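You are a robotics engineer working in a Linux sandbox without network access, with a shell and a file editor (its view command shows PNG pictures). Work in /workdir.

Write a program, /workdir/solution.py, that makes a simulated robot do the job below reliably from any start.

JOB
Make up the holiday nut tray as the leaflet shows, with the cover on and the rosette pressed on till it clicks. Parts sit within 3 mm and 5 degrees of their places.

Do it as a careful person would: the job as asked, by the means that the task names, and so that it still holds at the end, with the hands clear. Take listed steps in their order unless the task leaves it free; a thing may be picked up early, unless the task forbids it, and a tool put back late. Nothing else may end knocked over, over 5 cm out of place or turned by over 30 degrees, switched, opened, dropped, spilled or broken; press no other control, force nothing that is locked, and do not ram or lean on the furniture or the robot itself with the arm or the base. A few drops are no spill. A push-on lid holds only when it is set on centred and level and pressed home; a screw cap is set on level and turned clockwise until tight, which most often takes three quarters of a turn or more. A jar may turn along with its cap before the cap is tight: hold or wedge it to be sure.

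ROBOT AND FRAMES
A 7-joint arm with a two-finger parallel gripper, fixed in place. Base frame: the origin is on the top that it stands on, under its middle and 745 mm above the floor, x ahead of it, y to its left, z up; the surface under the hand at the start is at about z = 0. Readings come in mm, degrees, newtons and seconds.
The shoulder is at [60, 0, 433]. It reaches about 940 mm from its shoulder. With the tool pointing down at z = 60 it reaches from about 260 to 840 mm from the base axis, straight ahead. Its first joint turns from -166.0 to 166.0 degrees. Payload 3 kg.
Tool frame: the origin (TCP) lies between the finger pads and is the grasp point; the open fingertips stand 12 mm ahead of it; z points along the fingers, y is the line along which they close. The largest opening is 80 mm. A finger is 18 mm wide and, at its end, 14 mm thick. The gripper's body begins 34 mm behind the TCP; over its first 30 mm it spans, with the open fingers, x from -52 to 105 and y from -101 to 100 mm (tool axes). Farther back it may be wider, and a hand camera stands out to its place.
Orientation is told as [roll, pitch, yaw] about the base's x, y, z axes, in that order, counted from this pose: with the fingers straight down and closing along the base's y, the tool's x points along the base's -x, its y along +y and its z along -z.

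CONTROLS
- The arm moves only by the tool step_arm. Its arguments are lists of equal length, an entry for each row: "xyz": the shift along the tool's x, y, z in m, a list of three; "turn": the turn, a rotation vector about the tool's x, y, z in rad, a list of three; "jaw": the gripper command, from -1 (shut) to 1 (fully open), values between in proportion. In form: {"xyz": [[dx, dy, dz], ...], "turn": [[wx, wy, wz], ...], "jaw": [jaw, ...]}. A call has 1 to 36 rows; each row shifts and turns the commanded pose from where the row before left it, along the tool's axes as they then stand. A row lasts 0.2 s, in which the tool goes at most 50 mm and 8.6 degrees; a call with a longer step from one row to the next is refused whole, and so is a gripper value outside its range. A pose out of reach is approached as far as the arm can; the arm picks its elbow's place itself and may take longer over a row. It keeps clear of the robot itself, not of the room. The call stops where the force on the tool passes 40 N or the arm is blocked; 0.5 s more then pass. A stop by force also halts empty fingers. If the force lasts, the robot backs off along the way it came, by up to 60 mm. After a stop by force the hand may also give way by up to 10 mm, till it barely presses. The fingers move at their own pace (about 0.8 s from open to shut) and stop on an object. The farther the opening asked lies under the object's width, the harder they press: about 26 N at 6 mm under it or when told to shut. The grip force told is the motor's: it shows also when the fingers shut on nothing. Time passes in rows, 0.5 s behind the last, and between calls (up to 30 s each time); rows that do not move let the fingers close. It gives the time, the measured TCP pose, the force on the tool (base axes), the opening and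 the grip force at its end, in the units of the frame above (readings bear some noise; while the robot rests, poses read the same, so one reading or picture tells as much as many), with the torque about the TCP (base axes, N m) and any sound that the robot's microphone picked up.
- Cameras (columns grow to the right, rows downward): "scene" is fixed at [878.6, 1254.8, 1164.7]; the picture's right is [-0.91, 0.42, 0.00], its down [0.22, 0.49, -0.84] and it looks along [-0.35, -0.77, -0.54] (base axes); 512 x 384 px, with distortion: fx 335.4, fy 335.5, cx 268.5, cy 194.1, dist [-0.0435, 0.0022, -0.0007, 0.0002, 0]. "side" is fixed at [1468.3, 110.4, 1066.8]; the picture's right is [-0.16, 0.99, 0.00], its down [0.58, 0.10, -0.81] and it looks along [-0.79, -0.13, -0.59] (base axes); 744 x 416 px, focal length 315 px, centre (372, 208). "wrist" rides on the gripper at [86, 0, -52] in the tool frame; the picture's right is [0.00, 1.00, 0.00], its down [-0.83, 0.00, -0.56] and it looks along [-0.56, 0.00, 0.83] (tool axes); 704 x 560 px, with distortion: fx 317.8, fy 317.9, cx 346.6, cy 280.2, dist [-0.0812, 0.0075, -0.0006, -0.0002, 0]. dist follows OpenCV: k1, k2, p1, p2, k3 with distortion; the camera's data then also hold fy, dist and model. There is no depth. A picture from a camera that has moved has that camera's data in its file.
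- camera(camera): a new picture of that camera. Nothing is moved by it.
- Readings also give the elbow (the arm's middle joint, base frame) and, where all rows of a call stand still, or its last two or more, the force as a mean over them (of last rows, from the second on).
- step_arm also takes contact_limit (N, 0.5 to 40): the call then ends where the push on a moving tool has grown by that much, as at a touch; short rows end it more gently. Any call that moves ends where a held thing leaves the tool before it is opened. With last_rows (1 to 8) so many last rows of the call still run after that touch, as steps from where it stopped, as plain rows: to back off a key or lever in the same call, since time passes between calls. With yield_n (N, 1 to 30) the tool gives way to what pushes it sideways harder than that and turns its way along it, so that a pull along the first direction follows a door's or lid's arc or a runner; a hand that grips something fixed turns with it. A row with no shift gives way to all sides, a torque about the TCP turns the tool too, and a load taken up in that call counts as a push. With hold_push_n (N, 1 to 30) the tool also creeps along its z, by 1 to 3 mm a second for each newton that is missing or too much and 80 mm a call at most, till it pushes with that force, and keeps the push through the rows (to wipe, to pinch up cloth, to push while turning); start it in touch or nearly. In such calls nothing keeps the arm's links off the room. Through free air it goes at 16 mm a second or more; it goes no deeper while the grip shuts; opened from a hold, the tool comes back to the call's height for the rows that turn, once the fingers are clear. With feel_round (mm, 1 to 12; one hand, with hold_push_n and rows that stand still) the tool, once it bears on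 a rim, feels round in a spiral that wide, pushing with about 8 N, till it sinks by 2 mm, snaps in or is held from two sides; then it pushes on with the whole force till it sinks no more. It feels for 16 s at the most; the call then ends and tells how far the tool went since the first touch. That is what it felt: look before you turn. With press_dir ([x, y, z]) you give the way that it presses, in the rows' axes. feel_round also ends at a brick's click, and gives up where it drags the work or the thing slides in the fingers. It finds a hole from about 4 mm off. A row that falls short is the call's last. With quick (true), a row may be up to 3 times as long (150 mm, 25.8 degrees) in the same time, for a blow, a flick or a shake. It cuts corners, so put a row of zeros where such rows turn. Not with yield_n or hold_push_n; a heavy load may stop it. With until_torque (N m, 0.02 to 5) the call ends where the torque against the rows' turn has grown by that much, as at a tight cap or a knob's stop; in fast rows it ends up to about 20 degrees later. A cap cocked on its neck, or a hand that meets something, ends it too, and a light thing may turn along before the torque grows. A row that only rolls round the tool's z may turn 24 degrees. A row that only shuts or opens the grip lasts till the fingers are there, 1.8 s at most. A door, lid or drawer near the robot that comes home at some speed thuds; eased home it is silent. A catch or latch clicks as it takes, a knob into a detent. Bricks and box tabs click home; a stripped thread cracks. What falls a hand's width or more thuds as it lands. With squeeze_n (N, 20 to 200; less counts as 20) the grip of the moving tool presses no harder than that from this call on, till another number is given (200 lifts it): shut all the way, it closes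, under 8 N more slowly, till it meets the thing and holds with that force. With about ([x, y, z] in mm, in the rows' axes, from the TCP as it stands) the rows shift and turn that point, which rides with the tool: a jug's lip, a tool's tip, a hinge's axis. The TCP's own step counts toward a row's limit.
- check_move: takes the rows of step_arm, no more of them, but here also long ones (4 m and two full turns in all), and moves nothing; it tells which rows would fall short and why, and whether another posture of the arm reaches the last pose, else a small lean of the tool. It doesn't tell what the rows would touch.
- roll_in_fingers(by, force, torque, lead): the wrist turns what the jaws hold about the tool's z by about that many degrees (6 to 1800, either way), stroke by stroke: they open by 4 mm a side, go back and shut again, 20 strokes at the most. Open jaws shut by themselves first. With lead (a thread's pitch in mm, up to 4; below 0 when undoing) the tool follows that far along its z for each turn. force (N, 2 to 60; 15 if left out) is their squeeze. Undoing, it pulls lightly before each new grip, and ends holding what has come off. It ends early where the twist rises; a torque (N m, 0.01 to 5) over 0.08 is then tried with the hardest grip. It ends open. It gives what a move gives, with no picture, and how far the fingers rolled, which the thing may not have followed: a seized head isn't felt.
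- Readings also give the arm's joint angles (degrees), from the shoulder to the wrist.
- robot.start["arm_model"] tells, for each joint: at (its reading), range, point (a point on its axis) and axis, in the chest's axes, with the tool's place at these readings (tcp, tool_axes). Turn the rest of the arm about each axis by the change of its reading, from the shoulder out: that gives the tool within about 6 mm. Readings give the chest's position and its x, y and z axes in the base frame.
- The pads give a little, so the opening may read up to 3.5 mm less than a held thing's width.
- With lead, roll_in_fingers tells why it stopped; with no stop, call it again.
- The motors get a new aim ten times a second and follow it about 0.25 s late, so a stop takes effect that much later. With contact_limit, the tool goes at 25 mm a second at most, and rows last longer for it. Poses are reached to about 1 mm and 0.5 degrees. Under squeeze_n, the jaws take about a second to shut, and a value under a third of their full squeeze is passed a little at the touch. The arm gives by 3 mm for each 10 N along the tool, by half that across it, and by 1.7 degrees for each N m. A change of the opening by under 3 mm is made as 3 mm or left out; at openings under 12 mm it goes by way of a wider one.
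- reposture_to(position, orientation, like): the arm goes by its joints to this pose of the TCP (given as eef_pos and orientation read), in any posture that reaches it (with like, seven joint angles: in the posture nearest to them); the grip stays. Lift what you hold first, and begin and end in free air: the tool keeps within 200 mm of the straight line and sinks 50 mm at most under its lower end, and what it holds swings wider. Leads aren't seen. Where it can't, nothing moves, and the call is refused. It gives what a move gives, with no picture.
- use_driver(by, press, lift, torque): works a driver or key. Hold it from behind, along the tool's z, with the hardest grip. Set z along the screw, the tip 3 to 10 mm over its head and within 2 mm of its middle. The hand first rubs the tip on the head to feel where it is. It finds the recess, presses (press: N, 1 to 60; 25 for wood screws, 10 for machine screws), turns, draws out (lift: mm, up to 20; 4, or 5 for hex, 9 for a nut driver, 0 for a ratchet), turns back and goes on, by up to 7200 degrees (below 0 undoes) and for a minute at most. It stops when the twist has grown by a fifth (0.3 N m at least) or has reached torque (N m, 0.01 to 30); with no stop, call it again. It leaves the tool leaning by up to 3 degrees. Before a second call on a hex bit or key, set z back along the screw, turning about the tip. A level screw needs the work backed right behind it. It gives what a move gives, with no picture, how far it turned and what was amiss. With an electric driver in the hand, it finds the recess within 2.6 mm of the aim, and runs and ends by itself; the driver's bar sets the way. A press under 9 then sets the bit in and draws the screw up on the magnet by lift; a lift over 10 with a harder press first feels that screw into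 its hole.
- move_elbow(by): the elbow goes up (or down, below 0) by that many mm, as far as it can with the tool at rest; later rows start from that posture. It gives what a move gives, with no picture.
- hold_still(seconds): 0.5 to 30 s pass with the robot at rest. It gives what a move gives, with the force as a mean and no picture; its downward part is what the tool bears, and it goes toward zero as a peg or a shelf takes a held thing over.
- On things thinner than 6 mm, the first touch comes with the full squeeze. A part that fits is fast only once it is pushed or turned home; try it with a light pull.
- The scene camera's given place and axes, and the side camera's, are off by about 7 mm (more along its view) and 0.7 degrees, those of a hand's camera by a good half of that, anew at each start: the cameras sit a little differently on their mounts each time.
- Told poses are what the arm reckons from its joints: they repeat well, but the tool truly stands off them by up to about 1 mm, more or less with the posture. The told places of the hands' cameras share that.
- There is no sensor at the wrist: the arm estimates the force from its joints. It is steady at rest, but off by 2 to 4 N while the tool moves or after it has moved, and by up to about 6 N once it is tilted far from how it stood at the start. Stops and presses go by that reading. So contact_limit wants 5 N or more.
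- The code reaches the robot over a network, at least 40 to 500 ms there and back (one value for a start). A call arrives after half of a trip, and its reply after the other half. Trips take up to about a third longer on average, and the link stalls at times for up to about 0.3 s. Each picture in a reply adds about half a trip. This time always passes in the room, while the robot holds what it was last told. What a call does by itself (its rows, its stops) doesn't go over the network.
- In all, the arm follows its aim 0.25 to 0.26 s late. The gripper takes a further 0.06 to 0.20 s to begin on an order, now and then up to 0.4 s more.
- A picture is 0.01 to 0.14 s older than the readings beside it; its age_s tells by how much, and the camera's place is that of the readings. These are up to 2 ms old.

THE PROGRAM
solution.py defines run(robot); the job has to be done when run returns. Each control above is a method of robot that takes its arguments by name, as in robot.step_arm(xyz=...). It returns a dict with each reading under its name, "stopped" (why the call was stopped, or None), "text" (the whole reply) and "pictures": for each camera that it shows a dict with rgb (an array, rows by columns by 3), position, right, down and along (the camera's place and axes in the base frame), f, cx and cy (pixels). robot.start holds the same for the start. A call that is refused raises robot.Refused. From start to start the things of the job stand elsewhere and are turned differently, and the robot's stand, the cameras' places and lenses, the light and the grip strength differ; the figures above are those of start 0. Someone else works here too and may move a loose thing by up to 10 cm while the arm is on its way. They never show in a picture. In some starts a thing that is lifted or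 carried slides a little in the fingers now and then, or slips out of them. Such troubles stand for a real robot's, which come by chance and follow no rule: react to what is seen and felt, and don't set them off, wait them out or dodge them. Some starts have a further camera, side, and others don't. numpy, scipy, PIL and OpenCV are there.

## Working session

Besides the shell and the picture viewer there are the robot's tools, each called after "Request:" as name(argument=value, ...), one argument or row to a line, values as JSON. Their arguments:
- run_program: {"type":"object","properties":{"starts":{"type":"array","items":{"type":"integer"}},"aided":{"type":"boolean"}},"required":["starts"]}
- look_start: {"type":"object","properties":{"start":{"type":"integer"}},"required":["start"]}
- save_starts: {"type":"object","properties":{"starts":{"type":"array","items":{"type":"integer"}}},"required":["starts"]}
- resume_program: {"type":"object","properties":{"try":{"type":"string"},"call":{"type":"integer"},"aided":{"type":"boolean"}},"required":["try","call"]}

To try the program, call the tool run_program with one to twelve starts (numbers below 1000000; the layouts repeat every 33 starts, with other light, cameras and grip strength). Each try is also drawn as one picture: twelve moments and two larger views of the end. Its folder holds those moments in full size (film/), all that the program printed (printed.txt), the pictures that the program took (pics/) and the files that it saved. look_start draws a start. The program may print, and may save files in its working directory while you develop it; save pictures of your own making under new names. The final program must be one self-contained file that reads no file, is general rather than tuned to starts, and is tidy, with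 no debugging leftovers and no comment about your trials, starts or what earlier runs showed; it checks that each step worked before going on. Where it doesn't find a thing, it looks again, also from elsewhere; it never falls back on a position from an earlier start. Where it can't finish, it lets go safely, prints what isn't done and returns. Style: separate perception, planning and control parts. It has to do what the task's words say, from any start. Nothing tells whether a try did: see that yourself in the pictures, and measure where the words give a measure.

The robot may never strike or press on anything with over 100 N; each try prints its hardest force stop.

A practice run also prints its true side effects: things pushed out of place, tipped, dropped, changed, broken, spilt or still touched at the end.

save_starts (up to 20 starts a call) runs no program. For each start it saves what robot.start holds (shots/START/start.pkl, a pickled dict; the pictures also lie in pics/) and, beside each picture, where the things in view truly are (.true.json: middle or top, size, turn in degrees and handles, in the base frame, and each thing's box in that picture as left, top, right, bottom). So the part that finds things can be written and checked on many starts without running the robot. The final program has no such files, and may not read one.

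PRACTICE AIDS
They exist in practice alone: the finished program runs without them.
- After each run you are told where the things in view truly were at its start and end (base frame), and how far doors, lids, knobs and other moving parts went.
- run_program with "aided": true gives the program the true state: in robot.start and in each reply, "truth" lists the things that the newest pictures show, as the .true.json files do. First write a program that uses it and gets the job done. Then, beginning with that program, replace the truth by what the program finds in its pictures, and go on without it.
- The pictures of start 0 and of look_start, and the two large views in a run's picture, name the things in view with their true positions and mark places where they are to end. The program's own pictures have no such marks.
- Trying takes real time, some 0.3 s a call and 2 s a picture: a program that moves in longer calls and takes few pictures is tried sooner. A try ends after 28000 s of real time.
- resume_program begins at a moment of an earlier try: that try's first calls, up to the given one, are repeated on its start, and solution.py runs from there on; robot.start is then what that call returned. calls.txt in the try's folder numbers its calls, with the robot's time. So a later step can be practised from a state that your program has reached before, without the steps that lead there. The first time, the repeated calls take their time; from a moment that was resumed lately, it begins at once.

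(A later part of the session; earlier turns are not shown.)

```bash
cd /workdir && cat src/20_detect.py src/25_eyes.py
```

```text
# =============================================================================
# Perception: how the parts look, and finding them
# =============================================================================

FRAME_TOP = 34.0                    # the top of the tray's wooden frame
FRAME = Edges(swept([corners(TRAY_OUTSIDE, TRAY_FLOOR), corners(TRAY_OUTSIDE, FRAME_TOP),
                     corners(TRAY_INSIDE, FRAME_TOP), corners(TRAY_INSIDE, TRAY_FLOOR)], 3, True))
KNOB = Edges(lathed([(KNOB_RADIUS, COVER_HEIGHT), (KNOB_RADIUS, KNOB_TOP)], 1.5, 24))
PIVOT = {"tray": 25.0, "divider": 11.0, "cup": 30.0, "cover": 50.0, "rosette": 12.0}
MARBLE_TINT = (-0.01, 0.0, 0.012)
GOOD_FIT = {"tray": 0.55, "divider": 0.5, "cup": 0.55, "cover": 0.55, "rosette": 0.55}


@functools.cache
def looks(kind, variety, seated=False):
    """A part's edges, each set with the colour that lies inside it.

    Down on the tray the foot of a part is hidden or lost in shadow, and is left out.
    """
    if kind == "tray":
        return [(FRAME, "brown")]
    if kind == "divider":
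        half = (DIVIDER_LENGTH[variety] / 2, DIVIDER_THICKNESS / 2)
        box = [corners(half, 0), corners(half, DIVIDER_HEIGHT)]
        lengthwise = [e for e in swept(box, 3) if abs(e[1][0, 0]) > 0.5]
        if seated:
            return [(Edges(e for e in lengthwise if e[0][0, 2] > 1), "gold")]
        return [(Edges(lengthwise), "gold"),
                *((Edges(e for e in swept(box, 0.8) if side * e[0][:, 0].mean() > 1), "gold")
                  for side in (1, -1))]
    if kind == "cup":
        wall = [e for e in lathed(CUP_PROFILE, 4) if not seated or e[0][:, 2].min() > 22.5]
        return [(Edges(wall), None if variety == "white" else variety),
                (Edges(mouth(CUP_MOUTH, CUP_HEIGHT * UP)), variety)]
    if kind == "cover":
        box = Edges(swept([corners(COVER_HALF, 0), corners(COVER_HALF, COVER_HEIGHT)], 3))
        rim = Edges(line_loop(corners(COVER_HALF, 2.6), 3))
        return [(KNOB, "gold"), (box, "glass")] + ([] if seated else [(rim, "rim")])
    return [(Edges(lathed(ROSETTE_PROFILE, 3, 64), 0.6), "red")]


def glancing_looks(variety):
    """A divider seen nearly edge on, when its side mirrors the tray and only its top looks gold."""
    half = np.array([DIVIDER_LENGTH[variety] / 2, 0, 0])
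    top = [edge(middle - half, middle + half, UP, 0 * UP, 3, middle * [0, 1, 0])
           for middle in np.array([(0, y * DIVIDER_THICKNESS / 2, DIVIDER_HEIGHT) for y in (1, -1)])]
    return [(Edges(top), "gold"), *looks("divider", variety)[1:]]


def full_tray_looks(tray, cups):
    """The frame and the cups' mouths, which show through the cover's glass without their colours."""
    middles = [moved(inverse(tray.pose) @ cup.pose, CUP_HEIGHT * UP) for cup in cups]
    outline = swept([corners(TRAY_OUTSIDE, TRAY_FLOOR), corners(TRAY_OUTSIDE, FRAME_TOP)], 3)
    mouths = [e for middle in middles for e in mouth(CUP_MOUTH, middle, 24)]
    return [(Edges(outline), None), (Edges(mouths), None)]


def fit_part(part, pose, sights, slack, lean=None, sink=None, shape=None):
    """Fits a part that may be off this pose by slack (mm), lean (degrees) and sink (mm)."""
    lean = {"tray": 0.05, "divider": 3, "cover": 1}.get(part.kind, 12) if lean is None else lean
    sink = (0.7 if part.kind == "tray" else 6) if sink is None else sink
    spread = [slack, slack, sink, lean, lean, 0.01 if part.is_round else slack / 1.5]
    reaches = [reach for reach in (14, 10, 7, 5, 3.5) if reach <= slack] + [2.5, 1.5, 0.5]
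    return Fit(shape or looks(part.kind, part.variety), pose, sights, spread, reaches, PIVOT[part.kind])


def showing(sights, point, border=0):
    """Those of the sights that have this point in their picture."""
    chosen = []
    for view, clear in sights:
        pixel, depth = view.project(point)
        if depth > 20 and np.all((pixel > -border) & (pixel < np.add(view.camera.size, border))):
            chosen.append((view, clear))
    return chosen


class Mosaic:
    """The pictures' maps of some colours, laid over each other on a level plane."""

    def __init__(self, sights, area, z, cell, colours):
        self.origin, self.cell = np.array(area[0], float), cell
        x, y = np.meshgrid(*(np.arange(low, high, cell, dtype=np.float32) for low, high in zip(*area)))
        points = np.dstack([x, y, np.full_like(x, z)])
        sums, weights = {name: np.zeros_like(x) for name in colours}, np.full_like(x, 0.02)
        for view, clear in sights:
            pixels, depth = view.project(points)
            steepness = (view.pose[2, 3] - z) / length(points - view.pose[:3, 3])
            weight = sample(clear, pixels) * (depth > 20) * ramp(steepness, 0.3, 0.9)
            weights += weight
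            for name in colours:
                sums[name] += weight * view.colour(name, pixels)
        self.colours = {name: total / weights for name, total in sums.items()}

    def peaks(self, name, pattern, size, yaws, least, count):
        """The level poses at which a pattern of the named colour shows best.

        The pattern gives, for points (x, y), zones with the weight that the colour has in each.
        """
        image = self.colours[name]
        steps = np.arange(-(size // self.cell), size // self.cell + 1) * self.cell
        grid = np.dstack([*np.meshgrid(steps, steps), np.zeros((len(steps),) * 2)])
        best, best_yaw = np.full(image.shape, -9, np.float32), np.zeros(image.shape)
        for yaw in yaws:
            local = moved(turn(z=-yaw), grid)
            kernel = sum(weight * zone / zone.sum() for zone, weight in pattern(local[..., 0], local[..., 1]))
            score = cv2.filter2D(image, -1, kernel.astype(np.float32), borderType=cv2.BORDER_CONSTANT)
            best_yaw[score > best] = yaw
            best = np.maximum(best, score)
        tops = np.argwhere((best == ndimage.maximum_filter(best, int(25 / self.cell))) & (best > least))
        tops = sorted(map(tuple, tops), key=lambda top: -best[top])[:count]
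        return [shift(*(self.origin + self.cell * np.array(top[::-1]))) @ turn(z=best_yaw[top])
                for top in tops]


def between(values, low, high):
    return (values >= low) & (values < high)


def frame_pattern(x, y):
    out = np.maximum(abs(x) - TRAY_OUTSIDE[0], abs(y) - TRAY_OUTSIDE[1])
    sides = [between(out, -11, 2) & side for side in (x > 85, x < -85, y > 75, y < -75)]
    return [(side, 0.25) for side in sides] + [(between(out, -45, -22), -0.8), (between(out, 12, 28), -0.5)]


def strip_pattern(x, y):
    along = abs(x) < DIVIDER_LENGTH["short"] / 2 + 4
    return [(along & (abs(y) < 3), 1), (along & between(abs(y), 17, 22), -0.5)]


def cup_pattern(x, y):
    radius = np.hypot(x, y)
    return [(between(radius, 19.5, 24.5), 1), (radius < 16, -1)]


def spot_pattern(size):
    return lambda x, y: [(np.hypot(x, y) < 0.85 * size, 1), (between(np.hypot(x, y), size + 7, size + 16), -1)]


def cover_fits(cover, spot, sights):
    """The cover round a knob seen at this spot, turned as its glass shows."""
    knob = Fit([(KNOB, "gold")], spot, sights, [8, 8, 6, 0.1, 0.1, 0.01], (8, 5, 3, 1.5, 0.5), KNOB_TOP)
    if knob.quality < 0.5:
        return []
    outline = looks("cover", "")[1:]

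    def support(yaw):
        found = [Matches(view, clear, edges, knob.pose @ turn(z=yaw), colour, 2.5)
                 for view, clear in sights for edges, colour in outline]
        return sum((m.strength * (np.abs(m.offset) < 2.5 * length(m.gradient))).sum() for m in found)

    yaw = max(range(0, 180, 3), key=support)
    return [fit_part(cover, knob.pose @ turn(z=yaw + quarter), sights, 4) for quarter in (0, 90)]


def divider_fit(spot, sights, loose=False):
    """The divider along a gold strip seen at this spot, long or short as its ends show.

    A loose one may lie higher or lower than the spot, and aslant.
    """
    spread = [0.01, 12, 12, 15, 8, 8] if loose else [0.01, 10, 1, 1, 1, 6]
    line = Fit(looks("divider", "short")[:1], spot, sights, spread,
               (14,) * loose + (10, 7, 5, 3.5, 2.5, 1.5), PIVOT["divider"]).pose
    steps = np.arange(-160.0, 161.0)
    points = moved(line, np.c_[steps, 0 * steps, 0 * steps + 17])
    gold, seen = np.zeros((2, len(steps)))
    for view, clear in sights:
        pixels, depth = view.project(points[None])
        weight = (sample(clear, pixels) * (depth > 20) / depth ** 2)[0]
        gold += weight * view.colour("gold", pixels)[0]
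        seen += weight
    gold /= np.maximum(seen, 1e-12)

    def contrast(choice):
        beyond = np.abs(steps - choice[1]) - DIVIDER_LENGTH[choice[0]] / 2
        return (gold[between(beyond, -20, 0)].mean() - gold[between(beyond, 0, 12)].mean())

    variety, offset = max(itertools.product(DIVIDER_LENGTH, range(-45, 46)), key=contrast)
    lean = sink = 5 if loose else 0.5
    return variety, fit_part(Part("divider", variety, line), line @ shift(offset), sights, 3, lean, sink)


def notched(pose, variety, sights):
    """A divider's pose, or that with its long edges swapped, as the pictures show its notches."""
    along, over_foot = NOTCH[variety]
    probes = np.array([[(side * along + step, 0, over_foot) for step in (-8, 0, 8)] for side in (1, -1)])

    def contrast(pose):
        total = 0.0
        for view, clear in sights:
            pixels, depth = view.project(moved(pose, probes))
            rgb = np.log(sample(view.smooth, pixels) + 20)
            seen = (sample(clear, pixels) * (depth > 20)).min(axis=1)
            total += seen @ length(rgb[:, [0, 2]] - rgb[:, [1]]).min(axis=1)
        return total

    return max(pose, pose @ shift(z=DIVIDER_HEIGHT) @ turn(x=180), key=contrast)


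def loose_divider_fits(divider, sights, area):
    """Fits of a divider that may stand or lie anywhere, also across other things."""
    fits = []
    for z in (8, 26, 44):
        mosaic = Mosaic(sights, area, z, 3, ["gold"])
        for spot, roll in itertools.product(mosaic.peaks("gold", strip_pattern, 96, range(0, 180, 3), 0.2, 6),
                                            (0, 90)):
            near = showing(sights, spot[:3, 3], 60)
            variety, fit = divider_fit(spot @ shift(z=z) @ turn(x=roll) @ shift(z=-DIVIDER_HEIGHT / 2), near, True)
            if variety == divider.variety and fit.shown > 1:
                if tilt(fit.pose) > 30:
                    fit.pose = notched(fit.pose, variety, near)
                fits.append(fit)
    return fits


def candidates(kind, varieties, sights, area, floor=BOARD_TOP):
    """Fits of parts of this kind that stand on a floor of about this height, the surest first."""
    if kind == "divider":
        mosaic = Mosaic(sights, area, floor + 12, 3, ["gold"])
        tries = [("", spot) for spot in mosaic.peaks("gold", strip_pattern, 96, range(0, 180, 3), 0.2, 8)]
    elif kind == "cup":
        mosaic, floor = Mosaic(sights, area, floor + 33, 2, varieties), floor - 3
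        tries = [(variety, spot) for variety in varieties
                 for spot in mosaic.peaks(variety, cup_pattern, 26, [0], 0.2, 12)]
    elif kind == "rosette":
        mosaic, floor = Mosaic(sights, area, floor + 9, 2, ["red"]), floor - 3
        tries = [("", spot) for spot in mosaic.peaks("red", spot_pattern(ROSETTE_RADIUS), 38, [0], 0.25, 5)]
    else:
        mosaic = Mosaic(sights, area, floor + 54, 2, ["gold"])
        tries = [("", spot) for spot in mosaic.peaks("gold", spot_pattern(KNOB_RADIUS), 26, [0], 0.3, 4)]
    found = []
    for variety, spot in tries:
        pose = spot @ shift(z=floor)
        part = Part(kind, variety, pose)
        near = showing(sights, part.middle, 60 if kind == "divider" else 0)
        if kind == "cover":
            found += [("", fit) for fit in cover_fits(part, pose, near)]
        elif kind == "divider":
            found.append(divider_fit(pose, near))
        else:
            found.append((variety, fit_part(part, pose, near, 7)))
    return sorted((pair for pair in found if pair[0] in varieties), key=lambda pair: -pair[1].quality)


def fallen_fits(part, sights, area, is_free):
    """Fits of a round part that may lie any way up, and on top of others."""
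    colour = {"white": "cream", "": "red"}.get(part.variety, part.variety)
    heights = part.height / 2 + np.array([5, 25, 45])
    middles = [spot[:3, 3] + z * UP for z in heights for spot
               in Mosaic(sights, area, z, 3, [colour]).peaks(colour, spot_pattern(22), 39, [0], 0.2, 4)]
    turns = [turn(z=yaw) @ turn(y=lean) for lean, count in ((0, 1), (38, 6), (84, 10), (140, 6), (180, 1))
             for yaw in np.arange(count) * 360 / count]
    fits = []
    for middle in filter(is_free, middles):
        near = sorted(showing(sights, middle), key=lambda sight: length(sight[0].pose[:3, 3] - middle))
        rough = [Fit(looks(part.kind, part.variety), shift(*middle) @ lie @ shift(z=-part.height / 2), near[:3],
                     [9, 9, 9, 14, 14, 0.01], (10, 6, 3.5), part.height / 2) for lie in turns]
        rough.sort(key=lambda fit: -fit.quality)
        fits += [fit_part(part, fit.pose, near[:4], 4) for fit in rough[:3]]
    return fits


def find_tray(sights, area):
    """The tray's pose, or None. Each picture is fitted alone: the camera's seat may be off."""
    tray, best, best_support = Part("tray", "", np.eye(4)), None, 0.45
    mosaic = Mosaic(sights, area, 26, 4, ["brown"])
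    for spot in mosaic.peaks("brown", frame_pattern, 180, range(0, 180, 4), 0.15, 3):
        for pose in (spot, spot @ turn(z=90)):
            fits = [fit_part(tray, pose, [sight], 14, sink=0.3 if sight[0].camera.calibrated else 8)
                    for sight in showing(sights, pose[:3, 3], 80)]
            supports = [fit.shown * fit.quality ** 2 for fit in fits]
            if sum(supports) > best_support:
                best, best_support = fits[np.argmax(supports)].pose, sum(supports)
    return None if best is None else levelled(best)


def facing_leaflet(pose, leaflet):
    """The tray's pose or its half turn, so that its far row is the one toward the leaflet."""
    away = pose[:3, 3] - SHOULDER if leaflet is None else leaflet[0][:3, 1]
    return pose if pose[:2, 1] @ away[:2] > 0 else pose @ turn(z=180)


def calibrate(camera, close, wide, tray):
    """Finds the camera's true seat from pictures of the tray taken from several sides.

    Fails, and changes nothing, where the close pictures do not agree on the tray's place.
    """
    views, before = close + wide, camera.correction
    masks = [view.clear() for view in views]
    spread = np.r_[[6] * 3, [0.8] * 3, 20, 20, 0.01, 0.01, 0.01, 5,
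                   np.tile([0.4, 0.4, 0.4, 0.06, 0.06, 0.06], len(views))]
    for reach in (12, 8, 5, 3, 2, 1, 0.5):
        found = [Matches(view, mask, FRAME, tray.pose, "brown", reach)
                 for view, mask in zip(views, masks)]
        rows = []
        for i, (view, matches) in enumerate(zip(views, found)):
            row = np.zeros((len(matches.points), len(spread)))
            row[:, :6] = row[:, 12 + 6 * i:18 + 6 * i] = -matches.slopes(view.pose)
            row[:, 6:12] = matches.slopes(tray.pose)
            rows.append(row)
        prior = np.zeros(len(spread))
        prior[:6] = motion_of(inverse(camera.correction))
        step, _ = robust_step(np.vstack(rows), np.concatenate([m.offset for m in found]),
                              np.concatenate([m.strength for m in found]), prior, spread)
        camera.correction = camera.correction @ motion(step[:6])
        tray.pose = tray.pose @ motion(step[6:12])
    camera.calibrated = sum(m.hits().sum() > 0.5 * max(50, len(m.points)) for m in found[:len(close)]) >= 3
    if not camera.calibrated:
        camera.correction = before
    return camera.calibrated


def balance_white(camera, views, tray):
    """Takes the camera's tint from the empty tray's marble."""
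    marble = moved(tray.pose, np.vstack([rectangle((x, x), TRAY_FLOOR, 4) for x in (20, 35, 50)]))
    samples = []
    for view in views:
        pixels = view.project(marble[None])[0]
        rgb = sample(view.smooth, pixels)[sample(view.clear(), pixels) > 0]
        samples.append(rgb[rgb.max(axis=1) < 245])
    logs = np.log(np.vstack(samples) + 6)
    if len(logs) > 100:
        camera.cast = np.median(logs - logs[:, [1]], axis=0) - MARBLE_TINT


def raised_points(sights):
    """Points well above the table that two pictures agree on."""
    sift, marks, points = cv2.SIFT_create(1500), [], [np.zeros((0, 3))]
    for view, clear in sights:
        keys, codes = sift.detectAndCompute(cv2.cvtColor(view.rgb, cv2.COLOR_RGB2GRAY), clear)
        if len(keys) > 10:
            slopes = (np.array([key.pt for key in keys]) - view.camera.centre) / view.camera.focal
            rays = unit(np.c_[slopes, np.ones(len(keys))]) @ view.pose[:3, :3].T
            marks.append((view.pose[:3, 3], rays, codes))
    for (eye, rays, codes), (other_eye, other_rays, other_codes) in itertools.combinations(marks, 2):
        pairs = [(best.queryIdx, best.trainIdx) for best, second
                 in cv2.BFMatcher().knnMatch(codes, other_codes, 2) if best.distance < 0.8 * second.distance]
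        if pairs:
            a, b = rays[np.array(pairs)[:, 0]], other_rays[np.array(pairs)[:, 1]]
            cross, base = np.cross(a, b), other_eye - eye
            square = (cross ** 2).sum(axis=1) + 1e-9
            reach = (np.cross(base, b) * cross).sum(axis=1) / square
            good = (np.abs(unit(cross) @ base) < 3) & (square > 0.01) & between(reach, 80, 1000)
            points.append((eye + reach[:, None] * a)[good])
    points = np.vstack(points)
    return points[between(points[:, 2], 45, 300)]


def find_leaflet(sights):
    """The leaning sheet's pose (x along its foot, y up its face) and width, or None."""
    points = raised_points(sights)
    if len(points) < 12:
        return None
    best, pose = np.zeros((0, 3)), None
    for yaw in np.arange(0, 360, 0.5):
        lean = turn(z=yaw) @ turn(x=90 - LEAFLET_LEAN)
        local = moved(inverse(lean), points)
        level = local[(np.abs(local[:, 2] - local[:, [2]]) < 4).sum(axis=1).argmax(), 2]
        on_sheet = local[np.abs(local[:, 2] - level) < 4]
        if len(on_sheet) > len(best):
            best, pose = on_sheet, lean
    if len(best) < 12:
        return None
    low, high = np.sort(best[:, 0])[[1, -2]]
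    level = np.median(best[:, 2])
    foot = -level * np.tan(np.radians(LEAFLET_LEAN))
    width = max(LEAFLET_SIZE[0], 2 * LEAFLET_SIZE[0] - (high - low))
    return pose @ shift((low + high) / 2, foot, level), width
WORK_AREA = ((-250, -750), (1050, 750))

# By how many mm and degrees, along and about its own axes, a part may be off in the fingers.
HOLD_SPREAD = {"divider": (3, 1, 0.5, 0.1, 3, 1), "cup": (0.8, 1, 5, 1, 12, 0.01),
               "cover": (2, 2, 2, 3, 3, 4), "rosette": (0.8, 1, 3, 2, 8, 0.01)}
# And by how many it may be off its seat after it was put there.
SEAT_SPREAD = {"divider": (0.01, 0.3, 6, 0.01, 3, 0.15), "cup": (5, 5, 0.6, 2, 2, 0.01),
               "cover": (3, 3, 5, 2, 2, 2), "rosette": (0.6, 0.6, 4, 3, 3, 0.01)}
# How a divider stands in the frame of its seat when its notches or one of its ends have caught.
CAUGHT_DIVIDER = [shift(z=11), shift(z=11) @ turn(y=7), shift(z=11) @ turn(y=-7)]
# The heights at which a part that was moved or dropped is looked for standing.
FLOORS = {"divider": (), "cup": (BOARD_TOP,), "rosette": (BOARD_TOP,), "cover": (5, 20, TRAY_TOP, 50)}


def hides(block, eye, points):
    """Whether the box round a block stands between the eye and any of the points."""
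    rays = points - eye
    bounds = np.array([block.min(axis=0), block.max(axis=0)]) - eye
    shares = bounds[:, None] / np.where(rays == 0, 1e-9, rays)
    enter, leave = shares.min(axis=0).max(axis=1), shares.max(axis=0).min(axis=1)
    return bool(np.any((enter < leave) & (enter < 0.98) & (leave > 0)))


def is_good(part, fit):
    """Whether a fit shows the part. Of a cup on its side the mouth tells little."""
    return fit.quality >= GOOD_FIT[part.kind] or (part.kind == "cup" and tilt(fit.pose) > 45
                                                  and fit.scores[0] > 0.65)


def area_round(point, reach):
    return point[:2] - reach, point[:2] + reach


class Eyes:
    """Keeps the scene up to date from pictures of the wrist camera."""

    def __init__(self, camera, scene):
        self.camera, self.scene = camera, scene

    def sights(self, views, part):
        """The views, each with the pixels in which nothing hides this part, or the cover's knob."""
        points = moved(part.pose, part_blocks(part)[0]) if part.kind == "cover" else part_points(part)
        sights = []
        for view in views:
            covers = list(BASE_BLOCKS)
            for other in self.scene.parts:
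                if other is not part:
                    back = inverse(other.pose)
                    eye, local = moved(back, view.pose[:3, 3]), moved(back, points)
                    covers += [moved(other.pose, block) for block in part_blocks(other)
                               if hides(block, eye, local)]
            sights.append((view, view.clear(covers)))
        return sights

    def fit(self, part, views, slack=6):
        sights = self.sights(views, part)
        if part.kind == "tray":
            cups = [other for other in self.scene.parts if other.kind == "cup" and other.placed]
            if len(cups) < 9:
                return fit_part(part, levelled(part.pose), sights, slack)
            return fit_part(part, levelled(part.pose), [(view, view.clear()) for view in views], slack,
                            shape=full_tray_looks(part, cups))
        if part.placed and part.kind == "cover":
            return fit_part(part, levelled(part.pose, TRAY_FLOOR), sights, slack, 0.1, 0.2,
                            looks(part.kind, part.variety, True))
        if part.kind == "divider":      # from above its height does not show
            pose = levelled(part.pose, BOARD_TOP) if part.is_racked else part.pose
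            whole = fit_part(part, pose, sights, slack, 0.2, 0.3)
            if part.is_racked or part.has_fallen:
                return whole
            return fit_part(part, whole.pose, sights, 2, 0.2, 0.3, looks(part.kind, part.variety, True))
        fit = fit_part(part, part.pose, sights, slack)
        floor = min((0, BOARD_TOP, TRAY_FLOOR), key=lambda z: abs(z - fit.pose[2, 3]))
        if part.is_round and tilt(fit.pose) < 10 and abs(floor - fit.pose[2, 3]) < 4:
            standing = fit_part(part, levelled(fit.pose, floor), sights, 4, 0.1, 0.3)
            if standing.quality > fit.quality - 0.08:
                return standing
        return fit

    def track(self, part, views, slack=6):
        """Refines a part's pose. False if the pictures do not show it there."""
        fit = self.fit(part, views, slack)
        in_sight = fit.shown > 0.2 or (fit.shown > 0.08 and fit.quality > 0.75 and max(fit.doubt[:2]) < 0.9)
        if not is_good(part, fit) or not in_sight:
            return False
        self.scene.move(part, fit.pose)
        return True

    def seat_error(self, part, seat, views):
        """How far the pictures show a part to be off its seat; infinite if it is nowhere near."""
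        seat = seat if part.is_round else nearest_alike(seat, part.pose)
        sights, least = self.sights(views, part), 0.7 if part.kind == "divider" else 0.85 * GOOD_FIT[part.kind]
        for start in [np.eye(4)] + (CAUGHT_DIVIDER if part.kind == "divider" else []):
            fit = Fit(looks(part.kind, part.variety, True), seat @ start, sights,
                      SEAT_SPREAD[part.kind], (5, 3.5, 2.5, 1.5, 0.5), PIVOT[part.kind])
            if fit.quality >= least and fit.shown >= 0.1:
                break
        else:
            return np.inf
        sunk = max(0.0, (seat - fit.pose)[2, 3])        # no part lies lower than its seat
        part.pose = shift(z=sunk) @ fit.pose
        if part.kind != "cup":
            points = box_corners(part_boxes(part))
            return length(moved(part.pose, points) - moved(seat, points)).max()
        if tilt(part.pose) > 4 or abs(part.pose[2, 3] - TRAY_FLOOR) > 2.5:
            return np.inf
        part.pose = levelled(part.pose @ shift(z=PIVOT["cup"]), TRAY_FLOOR)
        return length((part.pose - seat)[:2, 3])

    def is_free(self, part, middle):
        """Whether a part can be at this point: not within another one or behind the leaflet."""
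        if self.scene.leaflet is not None:
            sheet, width = self.scene.leaflet
            along, behind, _ = moved(inverse(levelled(sheet)), middle)
            if abs(along) < width / 2 and behind > 0:
                return False
        for other in self.scene.parts:
            if other is part or other.kind == "tray":
                continue
            if other.kind == "cover":
                distance = length(moved(other.pose, [0, 0, KNOB_TOP - 8]) - middle)
            else:
                distance = box_distance(part_boxes(other), moved(inverse(other.pose), [middle]))[0]
            if distance < (2 if part.kind == "divider" else 10) + 6 * (part.kind == other.kind):
                return False
        return True

    def take_stock(self, views):
        """Adds the missing parts that the pictures show. Gives the spots where one might be."""
        sights, doubtful = [(view, view.clear()) for view in views], []
        for kind, varieties in (("cup", ["red", "blue", "green", "purple"]), ("cup", ["white"]),
                                ("divider", DIVIDER_LENGTH), ("cover", [""]), ("rosette", [""])):
            missing = [variety for variety in varieties if (kind, variety) in self.scene.missing()]
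            for variety, fit in candidates(kind, missing, sights, WORK_AREA) if missing and sights else []:
                part = Part(kind, variety, fit.pose)
                if (kind, variety) in self.scene.missing() and self.is_free(part, part.middle):
                    if is_good(part, fit):
                        self.scene.parts.append(part)
                        self.scene.racks += [levelled(part.pose, BOARD_TOP)] * (kind == "divider")
                    else:
                        doubtful.append((fit.quality, part.middle))
        return [spot for quality, spot in sorted(doubtful, key=lambda pair: -pair[0]) if quality > 0.25]

    def recognise(self, part, views, area):
        """Looks in an area for a part that is no longer where it was."""
        sights = [(view, view.clear()) for view in views]
        if not sights:
            return False
        if part.kind == "tray":
            pose = find_tray(sights, area)
            if pose is not None:
                self.scene.move(part, nearest_alike(pose, part.pose))
            return pose is not None and self.track(part, views)

        def credible(fit):
            probes = [(x, 0, part.height / 2) for x in ((-70, 70) if part.kind == "divider" else (0,))]
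            return (is_good(part, fit) and fit.shown > 0.3
                    and any(self.is_free(part, point) for point in moved(fit.pose, probes)))

        fits = [fit for floor in FLOORS[part.kind]
                for _, fit in candidates(part.kind, [part.variety], sights, area, floor) if credible(fit)]
        if part.is_round and len(views) > 1 and all(fit.quality < 0.75 for fit in fits):
            fits += filter(credible, fallen_fits(part, sights, area, functools.partial(self.is_free, part)))
        if part.kind == "divider" and len(views) > 1:
            fits += filter(credible, loose_divider_fits(part, sights, area))
        if fits:
            pose = max(fits, key=lambda fit: fit.quality).pose
            part.pose = pose if part.is_round else nearest_alike(pose, part.pose)
        return bool(fits)

    def check_neighbours(self, part, view):
        """Updates the loose parts next to this one that have left their places."""
        for other in self.scene.parts:
            if other is not part and not other.placed and other.is_round \
                    and length(other.middle - part.middle) < 160:
                fit = self.fit(other, [view])
                if fit.shown > 0.5 and fit.quality < 0.7 * GOOD_FIT[other.kind]:
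                    self.recognise(other, [view], area_round(other.middle, 140))

    def in_hand(self, part, view):
        """The fit of the held part. It may have slid; that it has swung too takes clear evidence."""
        sights, spread = [(view, view.clear(()))], np.array(HOLD_SPREAD[part.kind])
        pivot = moved(inverse(part.pose), view.tool[:3, 3])[2]

        def fitted(swung, spread, shape=looks(part.kind, part.variety)):
            start = view.tool @ turn(y=swung) @ inverse(view.tool) @ part.pose
            return Fit(shape, start, sights, spread, (7, 5, 3.5, 2.5, 1.5, 0.5), pivot)

        unswung = spread * [1, 1, 1, 1, 1 if part.kind == "cover" else 0.02, 1]
        slid = fitted(0, unswung)
        if part.kind == "divider":      # seen edge on, its swing does not show
            return max(slid, fitted(0, unswung, glancing_looks(part.variety)), key=lambda fit: fit.scores[0])
        if slid.quality > 0.8:
            return slid
        swung = max((fitted(angle, spread) for angle in (0, 12, -12, 25, -25)), key=lambda fit: fit.quality)
        return swung if swung.quality > max(0.65, slid.quality + 0.15) else slid


def nearest_alike(pose, other):
    """The pose or its half turn, whichever is turned more like the other."""
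    return pose if pose[:3, 0] @ other[:3, 0] > 0 else pose @ turn(z=180)
```

```bash
cd /workdir && cat src/30_planning.py
```

```text
# =============================================================================
# Planning
# =============================================================================

WRIST_RANGE = (-112.0, 202.0)       # tool yaw against the arm's direction that joint 7 allows
WRIST_REACH = 717.0                 # from the shoulder to the wrist's centre
UPPER_ARM, FOREARM, WRIST_OFFSET, FLANGE_TO_TCP = 326.6, 392.8, 88.0, 207.0
EASY_BEND = -12.0                   # of the tool against the line from elbow to wrist
RETREAT = 50.0                      # how far the hand draws back from a part that it let go
TOWING_OPENING = 16.0
LANDING = 19.0                      # the least height of the TCP when it stands a part aside
CARRY_BOTTOM = 62.0                 # a carried part's foot passes over everything in the tray


class Linkage:
    """Gives the tool's pose for a posture, from the arm's model and its pose at the start."""

    def __init__(self, start, tool):
        model, self.at_start = start["arm_model"], tool
        chest = shift(*start["chest position"])
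        chest[:3, :3] = np.transpose(start["chest axes"])
        self.joints = list(zip(model["at"], moved(chest, model["point"]), model["axis"] @ chest[:3, :3].T))

    def tool(self, posture):
        pose = np.eye(4)
        for angle, (at, point, axis) in zip(posture, self.joints):
            pose = pose @ shift(*point) @ turn(*((angle - at) * axis)) @ shift(*-point)
        return pose @ self.at_start


def leaflet_points(pose, width):
    return moved(pose, np.vstack([segment((-width / 2, y, 0), (width / 2, y, 0), 14)
                                  for y in np.arange(0, LEAFLET_SIZE[1] + 1, 15)]))


class Obstacles:
    """What the hand, and a part in it, have to keep clear of."""

    def __init__(self, scene, without=()):
        groups = [(points, 3.0) for points in BASE_BLOCKS]
        if scene.leaflet is not None:
            groups.append((leaflet_points(*scene.leaflet), 10.0))
        groups += [(rack_points(rack), 0.0) for rack in scene.racks]
        groups += [(part_points(part), 0.0) for part in scene.parts if part not in without]
        self.points = np.vstack([points for points, _ in groups])
        self.margins = np.concatenate([np.full(len(points), m) for points, m in groups])

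    def clearance(self, pose, boxes):
        """The room left round these boxes of a body at this pose, up to 20 mm."""
        local = moved(inverse(pose), self.points)
        low, high = boxes[:, :, 0].min(axis=0) - 30, boxes[:, :, 1].max(axis=0) + 30
        near = np.all((local > low) & (local < high), axis=1)
        return (box_distance(boxes, local[near]) - self.margins[near]).min(initial=20.0)

    def hand_clearance(self, pose, opening):
        boxes = hand_boxes(opening)
        depths = np.abs(pose[2, :3]) @ np.diff(boxes[2:], axis=2)[..., 0].T / 2
        over_table = (moved(pose, boxes[2:].mean(axis=2))[:, 2] - depths).min() - BOARD_TOP
        return min(self.clearance(pose, boxes), over_table)

    def way_clearance(self, poses, opening, part=None, hold=None):
        room = min(self.hand_clearance(pose, opening) for pose in poses)
        if part is not None:
            boxes = part_boxes(part)
            room = min([room] + [self.clearance(pose @ hold, boxes) for pose in poses])
        return room


def polar(pose):
    """A tool pose as radius, azimuth, height, yaw against the arm, pitch and roll."""
    offset = pose[:3, 3] - SHOULDER
    yaw, pitch, roll = tool_angles(pose)
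    azimuth = heading(offset)
    return np.array([length(offset[:2]), azimuth, pose[2, 3],
                     wrapped(yaw - azimuth, np.mean(WRIST_RANGE) - 180), pitch, roll])


def from_polar(radius, azimuth, z, swivel, pitch=0.0, roll=0.0):
    x, y, _ = moved(turn(z=azimuth), [radius, 0, 0]) + SHOULDER
    return tool_pose((x, y, z), azimuth + swivel, pitch, roll)


def strain(pose):
    """How awkward a tool pose is for the arm: 0 at ease, infinite when out of reach.

    It takes the arm as upright. Close to the base the arm gets farther by leaning its elbow.
    """
    axis = pose[:3, 2]
    flange = pose[:3, 3] - FLANGE_TO_TCP * axis - SHOULDER
    outward = unit(flange * [1, 1, 0])
    across = unit(outward - (outward @ axis) * axis)
    wrist = flange - WRIST_OFFSET * across
    stretch = max(100.0, length(wrist))
    swivel = wrapped(heading(-across @ pose[:3, :3]), np.mean(WRIST_RANGE) - 180)
    to_end = min(swivel - WRIST_RANGE[0], WRIST_RANGE[1] - swivel)
    if stretch > WRIST_REACH or to_end < 0:
        return np.inf
    at_wrist = np.arccos((FOREARM ** 2 + stretch ** 2 - UPPER_ARM ** 2) / (2 * FOREARM * stretch))
    bend = np.degrees(np.arctan2(-axis[2], axis @ outward) - at_wrist
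                      - np.arctan2(-wrist[2], wrist @ outward))
    return (max(0, stretch - 690) + max(0, 235 - stretch) / 3 + max(0, 25 - to_end)
            + max(0, EASY_BEND - bend))


def arc(start, goal, rise=0.0, widen=0.0, lag=0.0):
    """A way round the robot's base, arched up and outward, with its turn early or late."""
    a, b = polar(start), polar(goal)
    span = np.abs(b - a)
    count = int(max(length(goal[:3, 3] - start[:3, 3]) / 22, span[3:].max() / 9,
                    (abs(rise) + abs(widen)) / 12)) + 2
    poses = []
    for share in np.linspace(0, 1, count + 1):
        point = a + share * (b - a)
        arch = np.sin(np.pi * share)
        point[0] += widen * arch
        point[2] += rise * min(1.0, 2.5 * arch)
        point[3] -= lag * arch / np.pi * (b[3] - a[3])
        poses.append(from_polar(*point))
    return poses


def ways(start, goal, obstacles, opening, part=None, hold=None):
    """Ways from start to goal that touch nothing: direct ones first, awkward ones last."""
    needed = min(6.0, obstacles.way_clearance([start, goal], opening, part, hold) - 0.5)
    shapes = itertools.product((0, 25, 60, 120, 220), (0, 40, -40, 90), (0, 1, -1))
    bearable, awkward = max(strain(start), strain(goal)) + 3, []
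    for rise, widen, lag in sorted(shapes, key=lambda s: s[0] + 0.6 * abs(s[1]) + 15 * abs(s[2])):
        poses = arc(start, goal, rise, widen, lag)
        if all(obstacles.way_clearance([pose], opening, part, hold) >= needed for pose in poses):
            if max(map(strain, poses)) <= bearable:
                yield poses
            else:
                awkward.append(poses)
    yield from awkward


def unwinding_ways(linkage, joints, obstacles, opening):
    """Pairs of postures by which the joints lift the empty hand and then turn the arm upright.

    With the upper arm upright and the wrist straight, the joints next to them turn
    against each other almost without moving the hand.
    """
    start = linkage.tool(joints)
    needed = min(20.0, obstacles.hand_clearance(start, opening)) - 2
    for aside, elbow in itertools.product((0, -15, 15, -35, 35), (125, 140, 110)):
        lifted = np.array([joints[0] + aside, 0, joints[2], elbow, joints[4], 0, joints[6]])
        upright = np.array([wrapped(lifted[0] + lifted[2]), 20, 0, 75, 0, 85,
                            np.clip(joints[4] + joints[6], -190, 100)])
        poses = [linkage.tool(posture) for ends in ((joints, lifted), (lifted, upright))
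                 for posture in np.linspace(*ends, 20)]
        if (max(abs(lifted[0]), abs(upright[0])) < 160 and min(pose[2, 3] for pose in poses) > start[2, 3] - 15
                and obstacles.way_clearance(poses, opening) >= needed):
            yield lifted, upright


def paced(poses, step, angle_step=7.5):
    """Rows along the poses, with steps of at most this size and gentle ends."""
    costs = [max(length(b[:3, 3] - a[:3, 3]) / step,
                 length(turn_vector(inverse(a) @ b)) / angle_step, 1e-6)
             for a, b in zip(poses, poses[1:])]
    along = np.r_[0, np.cumsum(costs)]
    for count in itertools.count(1):
        rows = np.arange(count)
        speeds = np.minimum(1, 0.4 * (1 + np.minimum(rows, rows[::-1])))
        if speeds.sum() >= along[-1]:
            break
    marks = np.interp(np.cumsum(speeds) / speeds.sum() * along[-1], along, np.arange(len(poses)))
    indices = np.minimum(marks.astype(int), len(poses) - 2)
    return [blend(poses[i], poses[i + 1], mark - i) for i, mark in zip(indices, marks)]


def thinned(poses, count):
    return [poses[round(i)] for i in np.linspace(0, len(poses) - 1, min(count, len(poses) - 1) + 1)[1:]]


def survey_poses(further):
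    """Poses high over the table that see all of it; a further survey takes other ones."""
    offset = 15 * further
    outer = [from_polar(520, azimuth - offset, 400, 0, 8) for azimuth in range(65, -86, -30)]
    inner = [from_polar(400, azimuth + offset, 400, 180, 10) for azimuth in range(-95, 86, 45)]
    return outer + inner


def view_poses(target, swivel, mount, distance, best_pitch):
    """Tool poses from which the camera sees the target, the best first."""
    yaw = heading(target - SHOULDER) + swivel
    for farther, change in itertools.product((0, 60, 130), (0, -10, 12, -20, 24)):
        pose = tool_pose((0, 0, 0), yaw, best_pitch + change)
        spot = moved(pose @ mount @ turn(x=6), [0, 0, distance + farther])
        pose = shift(*(target - spot)) @ pose
        if strain(pose) < 5:
            yield pose


# For each kind of part: the openings to approach it with, the opening that lets it go, the least
# opening that still holds it, from how far back it is looked at, the squeeze (N) that it bears,
# and how often it is offered to its seat before it is gripped anew.
Handling = collections.namedtuple("Handling", "openings release least standoff squeeze tries")
HANDLING = {"divider": Handling((24, 16), 20, 1.0, 110, 30, 6),
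            "fallen divider": Handling((44, 36), 40, 15, 110, 30, 0),
            "cup": Handling((72, 62, 55), 56, 30, 85, 20, 2),
            "cover": Handling((46, 32), 40, 12, 90, 30, 2),
            "rosette": Handling((66, 54), 58, 30, 85, 28, 2)}

# A plan takes a part at the tool pose and lets it go at the release pose: in its seat, or aside.
Plan = collections.namedtuple("Plan", "cost part tool grip opening release aside")


def handling_of(part):
    return HANDLING["fallen divider" if part.kind == "divider" and part.has_fallen else part.kind]


def alike(part, pose):
    """The poses in which the part looks the same as in this one."""
    return [pose @ turn(z=yaw) for yaw in range(0, 360, 10 if part.is_round else 180)]


def grips(part, seat):
    """Tool poses in the part's frame that hold it well, each with a cost."""
    def over(tips, x=0.0, yaw=0.0, pitch=0.0):
        angle = np.radians(abs(pitch))
        return tool_pose((x, 0, tips + FINGERTIP * np.cos(angle) + 9 * np.sin(angle)), yaw, pitch)

    if part.kind == "divider":
        x = min(0.0, seat[0, 3] + 2 - DIVIDER_LENGTH[part.variety] / 2)     # one end stays in sight
        return [(2 * abs(pitch), over(5, x, 0, pitch)) for pitch in (0, 8, -8, 16)]
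    if part.kind == "cover":
        return [(abs(pitch) + 8 * (yaw % 90 > 0), over(COVER_HEIGHT + 2.5, 0, yaw, pitch))
                for yaw in range(0, 180, 15) for pitch in (0, 10, -10, 20)]
    if part.kind == "cup":
        return [(abs(pitch) / 2, over(25, pitch=pitch)) for pitch in (0, 10, -10, 20, -20, 28, 35, 41)]
    return [(abs(pitch), over(2, pitch=pitch)) for pitch in (0, 10, -10)]


def tips_height(tool, opening):
    return moved(tool, box_corners(hand_boxes(opening)[:2]))[:, 2].min()


def approach_cost(tool, opening, standoff, obstacles):
    """The cost of coming to a tool pose along the fingers and of leaving it upward."""
    poses = [tool, tool @ shift(z=-standoff), shift(z=55) @ tool]
    cost = max(strain(pose) for pose in poses)
    if cost < np.inf:
        poses += [tool @ shift(z=-18), tool @ shift(z=-45), shift(z=25) @ tool]
        room = obstacles.way_clearance(poses, opening)
        cost += np.inf if room < 1 else 4 * max(0, 8 - room)
    return cost


def swing(start, goal):
    """The cost of the wrist's turn between two tool poses."""
    return 0.04 * abs(polar(goal)[3] - polar(start)[3])


def placings(part, grip, seat, obstacles):
    """The poses in which the part can be let go in its seat with this grip, with their costs."""
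    costed = [(approach_cost(pose @ grip, HANDLING[part.kind].release, RETREAT, obstacles), pose)
              for pose in alike(part, seat)]
    return [(cost, pose) for cost, pose in costed if cost < np.inf]


def pick_plans(scene, part, seat, hand, camera_seat):
    """Ways to take the part such that it can be put in its seat."""
    obstacles, handling = Obstacles(scene, [part]), HANDLING[part.kind]
    support, plans = part_points(part)[:, 2].min(), []
    # The divider farther from the tray goes first: its rack has room to stand a fallen one up.
    bonus = length(part.middle - scene.tray.middle) if part.kind == "divider" else 0
    for grip_cost, grip in grips(part, camera_seat):
        picks = []
        for pose, opening in itertools.product(alike(part, part.pose), handling.openings):
            tool = pose @ grip
            if tips_height(tool, opening) > support + 1:
                cost = approach_cost(tool, opening, handling.standoff, obstacles)
                picks += [(cost + handling.openings[0] - opening, tool, opening)] * int(cost < np.inf)
        releases = placings(part, grip, seat, obstacles) if picks else []
        releases = sorted(releases, key=lambda pair: pair[0])[:12]
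        for cost, tool, opening in sorted(picks, key=lambda pick: pick[0])[:24 * bool(releases)]:
            onward, release = min(((c + swing(tool, pose @ grip), pose @ grip) for c, pose in releases),
                                  key=lambda pair: pair[0])
            plans.append(Plan(grip_cost + cost + swing(hand, tool) + onward - bonus, part, tool, grip,
                              opening, release, False))
    return plans


def landing_poses(scene, part):
    """For each pitch of the tool, the best pose over a free spot to let a part go in, with its cost."""
    obstacles = Obstacles(scene, [part])

    def room(spot):
        return length((obstacles.points - spot)[:, :2]).min()

    spots = [spot for spot in scene.free_spots if room(spot) > 34]
    spots.sort(key=lambda spot: abs(length((spot - SHOULDER)[:2]) - 500) / 6 - min(room(spot), 90))
    found = []
    for pitch in range(-40, 65, 8):
        poses = [tool_pose(spot + LANDING * UP, yaw, pitch) for spot in spots[:3] for yaw in range(0, 360, 30)]
        costs = [approach_cost(pose, HANDLING[part.kind].openings[0], RETREAT, obstacles) for pose in poses]
        if min(costs, default=np.inf) < np.inf:
            found.append((min(costs), poses[np.argmin(costs)]))
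    return found


def landings(poses, part, tool):
    """The landing poses for a part held by the tool at this pose, with their costs, the best first."""
    hold, surface = inverse(tool) @ part.pose, moved(inverse(tool), part_points(part))
    costed = [(cost + 2 * max(6, tilt(pose @ hold)) + swing(tool, pose),
               shift(z=max(0, pose[2, 3] - LANDING - moved(pose, surface)[:, 2].min())) @ pose)
              for cost, pose in poses]
    return sorted(costed, key=lambda pair: pair[0])


def aside_plans(scene, part, hand):
    """Ways to take a round part however it lies, and stand it on a free spot.

    Let go nearly upright, it falls on its foot. One that lies on its head, or can be
    taken only by its ends, gets as far as its side and is taken again.
    """
    if not part.is_round:
        return pinch_plans(scene, part, hand) if part.has_fallen else []
    poses = landing_poses(scene, part)
    obstacles, handling, plans = Obstacles(scene, [part]), HANDLING[part.kind], []
    floor = max(part_points(part)[:, 2].min() + 2, min(BOARD_TOP + 1.5, part.middle[2] - 4))
    heights = (0, 10) if part.kind == "cup" else (0,)
    for yaw, pitch, opening, higher in itertools.product(range(0, 360, 8), range(-24, 57, 8),
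                                                         handling.openings, heights if poses else ()):
        tool = tool_pose(part.middle + higher * UP, yaw, pitch)
        slant = abs(tool[:3, 1] @ part.pose[:3, 2])
        by_ends = slant > 0.985 and part.kind == "cup"
        if not (by_ends or slant < (0.15 if part.kind == "cup" else 0.3)):
            continue
        rise = max(0, floor - tips_height(tool, opening))
        tool = shift(z=rise) @ tool
        cost = approach_cost(tool, opening, handling.standoff, obstacles) + 0.2 * abs(pitch)
        cost += handling.openings[0] - opening + 2 * higher + 4 * rise + (0 if by_ends else 100 * slant)
        if cost < np.inf:
            onward, release = landings(poses, part, tool)[0]
            plans.append(Plan(cost + onward + swing(hand, tool), part, tool, inverse(part.pose) @ tool,
                              opening, release, True))
    return plans


def leaning_poses(scene, divider, hold):
    """Ways to stand up a divider that is held by its edges, with their costs, the best first.

    Let go with its top edge on an empty rack, its foot drops to the board. Fingers that
    close on it between the holders then push it upright. Each way is the pose of the tool
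    for letting go, that for closing, and the pose in which the divider then stands.
    """
    obstacles, found = Obstacles(scene, [divider]), []
    for rack in scene.racks:
        rack = rack if (rack[:3, 3] - scene.tray.middle) @ rack[:3, 1] > 0 else rack @ turn(z=180)
        lying = rack @ shift(0, HOLDER_HALF[1] + DIVIDER_HEIGHT - 6, HOLDER_HEIGHT + 1.5) @ turn(x=90)
        release = min((pose @ inverse(hold) for pose in alike(divider, lying)), key=lambda pose: pose[2, 2])
        standing = rack @ shift(0, HOLDER_HALF[1] + DIVIDER_THICKNESS / 2)
        closing = min((standing @ tool_pose((0, 0, FINGERTIP + 2), yaw) for yaw in (0, 180)),
                      key=lambda pose: -pose[:3, 0] @ release[:3, 0])
        cost = sum(approach_cost(pose, HANDLING["fallen divider"].release, RETREAT, obstacles)
                   for pose in (release, closing))
        if cost < np.inf and obstacles.clearance(shift(z=3) @ release @ hold, part_boxes(divider)) > 1:
            found.append((cost + length(rack[:3, 3] - divider.middle) / 50, release, closing, standing))
    return sorted(found, key=lambda way: way[0])


def pinch_plans(scene, divider, hand):
    """Ways to take a fallen divider by its edges and bring it to a rack."""
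    obstacles, handling, plans = Obstacles(scene, [divider]), handling_of(divider), []
    lengthwise, across = divider.pose[:3, 0], divider.pose[:3, 2]
    slope, roll = np.degrees(np.arcsin([-lengthwise[2], across[2]]))
    side = np.sign(np.cross(lengthwise, across)[2])
    frame = shift(*divider.middle) @ turn(z=heading(lengthwise)) @ turn(y=slope) \
        @ turn(x=side * np.clip(roll, -20, 20))
    for x, yaw, opening in itertools.product(range(-36, 37, 9), (0, 180), handling.openings):
        tool = frame @ tool_pose((x, 0, FINGERTIP + 0.5), yaw)
        cost = approach_cost(tool, opening, handling.standoff, obstacles)
        ways_on = leaning_poses(scene, divider, inverse(tool) @ divider.pose) if cost < np.inf else []
        for onward, release, _, _ in ways_on[:1]:
            cost += abs(x) / 4 + handling.openings[0] - opening + swing(hand, tool) + swing(tool, release)
            plans.append(Plan(cost + onward, divider, tool, inverse(divider.pose) @ tool, opening, release, True))
    return plans


def doubts(plans, refused):
    """What each plan costs more because the arm could not take this tool pose."""
    tools = np.array([plan.tool for plan in plans])
    distance = length(tools[:, :3, 3] - refused[:3, 3])
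    cosine = ((tools[:, :3, :3] * refused[:3, :3]).sum(axis=(1, 2)) - 1) / 2
    angle = np.degrees(np.arccos(np.clip(cosine, -1, 1)))
    return np.where((distance < 10) & (angle < 7.5), np.inf, 10 * (distance < 40) * ramp(angle, 45, 0))


def rehearsal(hand, plan):
    """Poses along all of a plan, for the arm to check."""
    before = plan.tool @ shift(z=-HANDLING[plan.part.kind].standoff)
    lifted, over = shift(z=55) @ plan.tool, shift(z=55) @ plan.release
    return [*thinned(arc(hand, before), 12), plan.tool, lifted, *thinned(arc(lifted, over), 14),
            plan.release]


def raised(part, tool, hold, bottom):
    """The tool pose, raised till the lowest point of the held part is at this height."""
    lowest = moved(tool @ hold, box_corners(part_boxes(part)))[:, 2].min()
    return shift(z=max(0.0, bottom - lowest)) @ tool


def lifting_way(part, tool, hold, opening, obstacles):
    """The way up with a part just gripped; from under an overhang it is drawn out first."""
    low, top = shift(z=7) @ tool, raised(part, tool, hold, CARRY_BOTTOM)
    needed = min(5.0, obstacles.way_clearance([low], opening, part, hold)) - 1
    outward = unit((part.middle - SHOULDER) * [1, 1, 0])
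    if not part.is_round:
        outward = max((levelled(part.pose) @ turn(z=yaw) for yaw in range(0, 360, 90)),
                      key=lambda pose: pose[:3, 0] @ outward)[:3, 0]
    for distance in range(0, 131, 10):
        aside = shift(*(distance * outward))
        poses = [blend(low, aside @ low, share) for share in (0.3, 0.6, 1)]
        poses += [aside @ blend(low, top, share) for share in np.linspace(0.2, 1, 5)]
        if obstacles.way_clearance(poses, opening, part, hold) >= needed:
            return [low, aside @ low, aside @ top] if distance else [top]
    return [top]


HOVER = {"divider": 48, "cup": 48, "cover": 48, "rosette": 22}    # heights over the seat


def entry_way(part, attempt):
    """Poses of a part, in the frame of its seat, that lead from just above it down into it.

    A divider has little play along its length. One end goes into its slot first and is
    slid against the slot's back; that puts the other end over its own slot. Further
    attempts aim a little to either side.
    """
    if part.kind == "divider":
        side, leaning = (0, 1.3, -1.3)[attempt % 3], turn(y=3.5)
        return [shift(-1, side, 34) @ leaning, shift(-1, side, 19) @ leaning,
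                shift(1.6, side, 19) @ leaning, shift(1, side, 13), shift(z=7), shift(z=-4)]
    if part.kind == "rosette":
        return [shift(z=11), shift(z=-3), np.eye(4)]
    return [shift(z=28 if part.kind == "cup" else 27), shift(z=5), shift(z=-4)]


def wiggled(start, goal, early, late):
    """Rows between two tool poses, which swing a divider across its slots for a share of the way."""
    rows = np.arange(1, 31)
    shares = np.interp(rows, [0, 3, 27, 30], [0, early, late, 1])
    swings = 1.3 * np.sin(np.pi / 4 * np.clip(rows - 3, 0, 24))
    return [blend(start, goal, share) @ turn(z=swing) for share, swing in zip(shares, swings)]


def levelling_poses(scene, divider, hold, hand):
    """Tool poses that stand the held divider along the top of a wall of the tray, the best first."""
    walls, obstacles = np.add(TRAY_INSIDE, TRAY_OUTSIDE) / 2, Obstacles(scene, [divider])
    poses = [pose @ inverse(hold) for quarter in range(4) for pose in alike(
        divider, scene.tray.pose @ turn(z=90 * quarter) @ shift(0, walls[1 - quarter % 2], TRAY_TOP))]
    costs = [approach_cost(pose, 0, RETREAT, obstacles) + 3 * swing(hand, pose) for pose in poses]
    return [poses[i] for i in np.argsort(costs) if costs[i] < np.inf]


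def cover_room(scene, tray_pose):
    """The room that the robot's base and the leaflet leave the cover over a tray at this pose."""
    obstacles, boxes = Obstacles(scene, scene.parts), part_boxes(Part("cover", "", tray_pose))
    return min(obstacles.clearance(tray_pose @ shift(z=z), boxes) for z in (TRAY_FLOOR, CARRY_BOTTOM))


def crowding(scene, tray_pose):
    """How badly a tray at this pose stands: in the cover's way, or close to the robot."""
    nearness = max(0, 290 - length((tray_pose[:3, 3] - SHOULDER)[:2]))
    return 10 * max(0, 12 - cover_room(scene, tray_pose)) + nearness


def towing_plans(scene, farthest):
    """Ways to draw the tray, by the inside of a wall, to where it has more room.

    Each is the tool pose at which the fingers touch the wall, and the shift from there.
    """
    tray, now = scene.tray, crowding(scene, scene.tray.pose)
    loose = np.vstack([part_points(part) for part in scene.parts if part is not tray and not part.placed])
    slab = np.array([((-TRAY_SLAB[0], TRAY_SLAB[0]), (-TRAY_SLAB[1], TRAY_SLAB[1]), (0, TRAY_TOP))])

    def room(pose):
        return min(40.0, box_distance(slab, moved(inverse(pose), loose)).min())

    options = []
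    for quarter, slant, distance in itertools.product(range(4), range(-16, 17, 4), range(10, farthest + 1, 10)):
        frame, wall = tray.pose @ turn(z=90 * quarter), TRAY_INSIDE[quarter % 2]
        pull = distance * (frame @ turn(z=slant))[:3, 0]
        after = shift(*pull) @ tray.pose
        gain = now - crowding(scene, after) - 0.3 * distance - 0.2 * abs(slant)
        if gain > 10 and room(after) > room(tray.pose) - 1:
            spot = (wall - 9, wall * np.tan(np.radians(slant)), TRAY_TOP - 2)
            options += [(gain, frame @ tool_pose(spot, yaw), pull) for yaw in (0, 180)]
    before, beyond = Obstacles(scene), Obstacles(scene, [tray, *(p for p in scene.parts if p.placed)])
    for _, touch, pull in sorted(options, key=lambda option: -option[0]):
        if approach_cost(shift(*(-8 * unit(pull))) @ touch, TOWING_OPENING, 80, before) \
                + approach_cost(shift(*pull) @ touch, TOWING_OPENING, RETREAT, beyond) < 60:
            yield touch, pull
```

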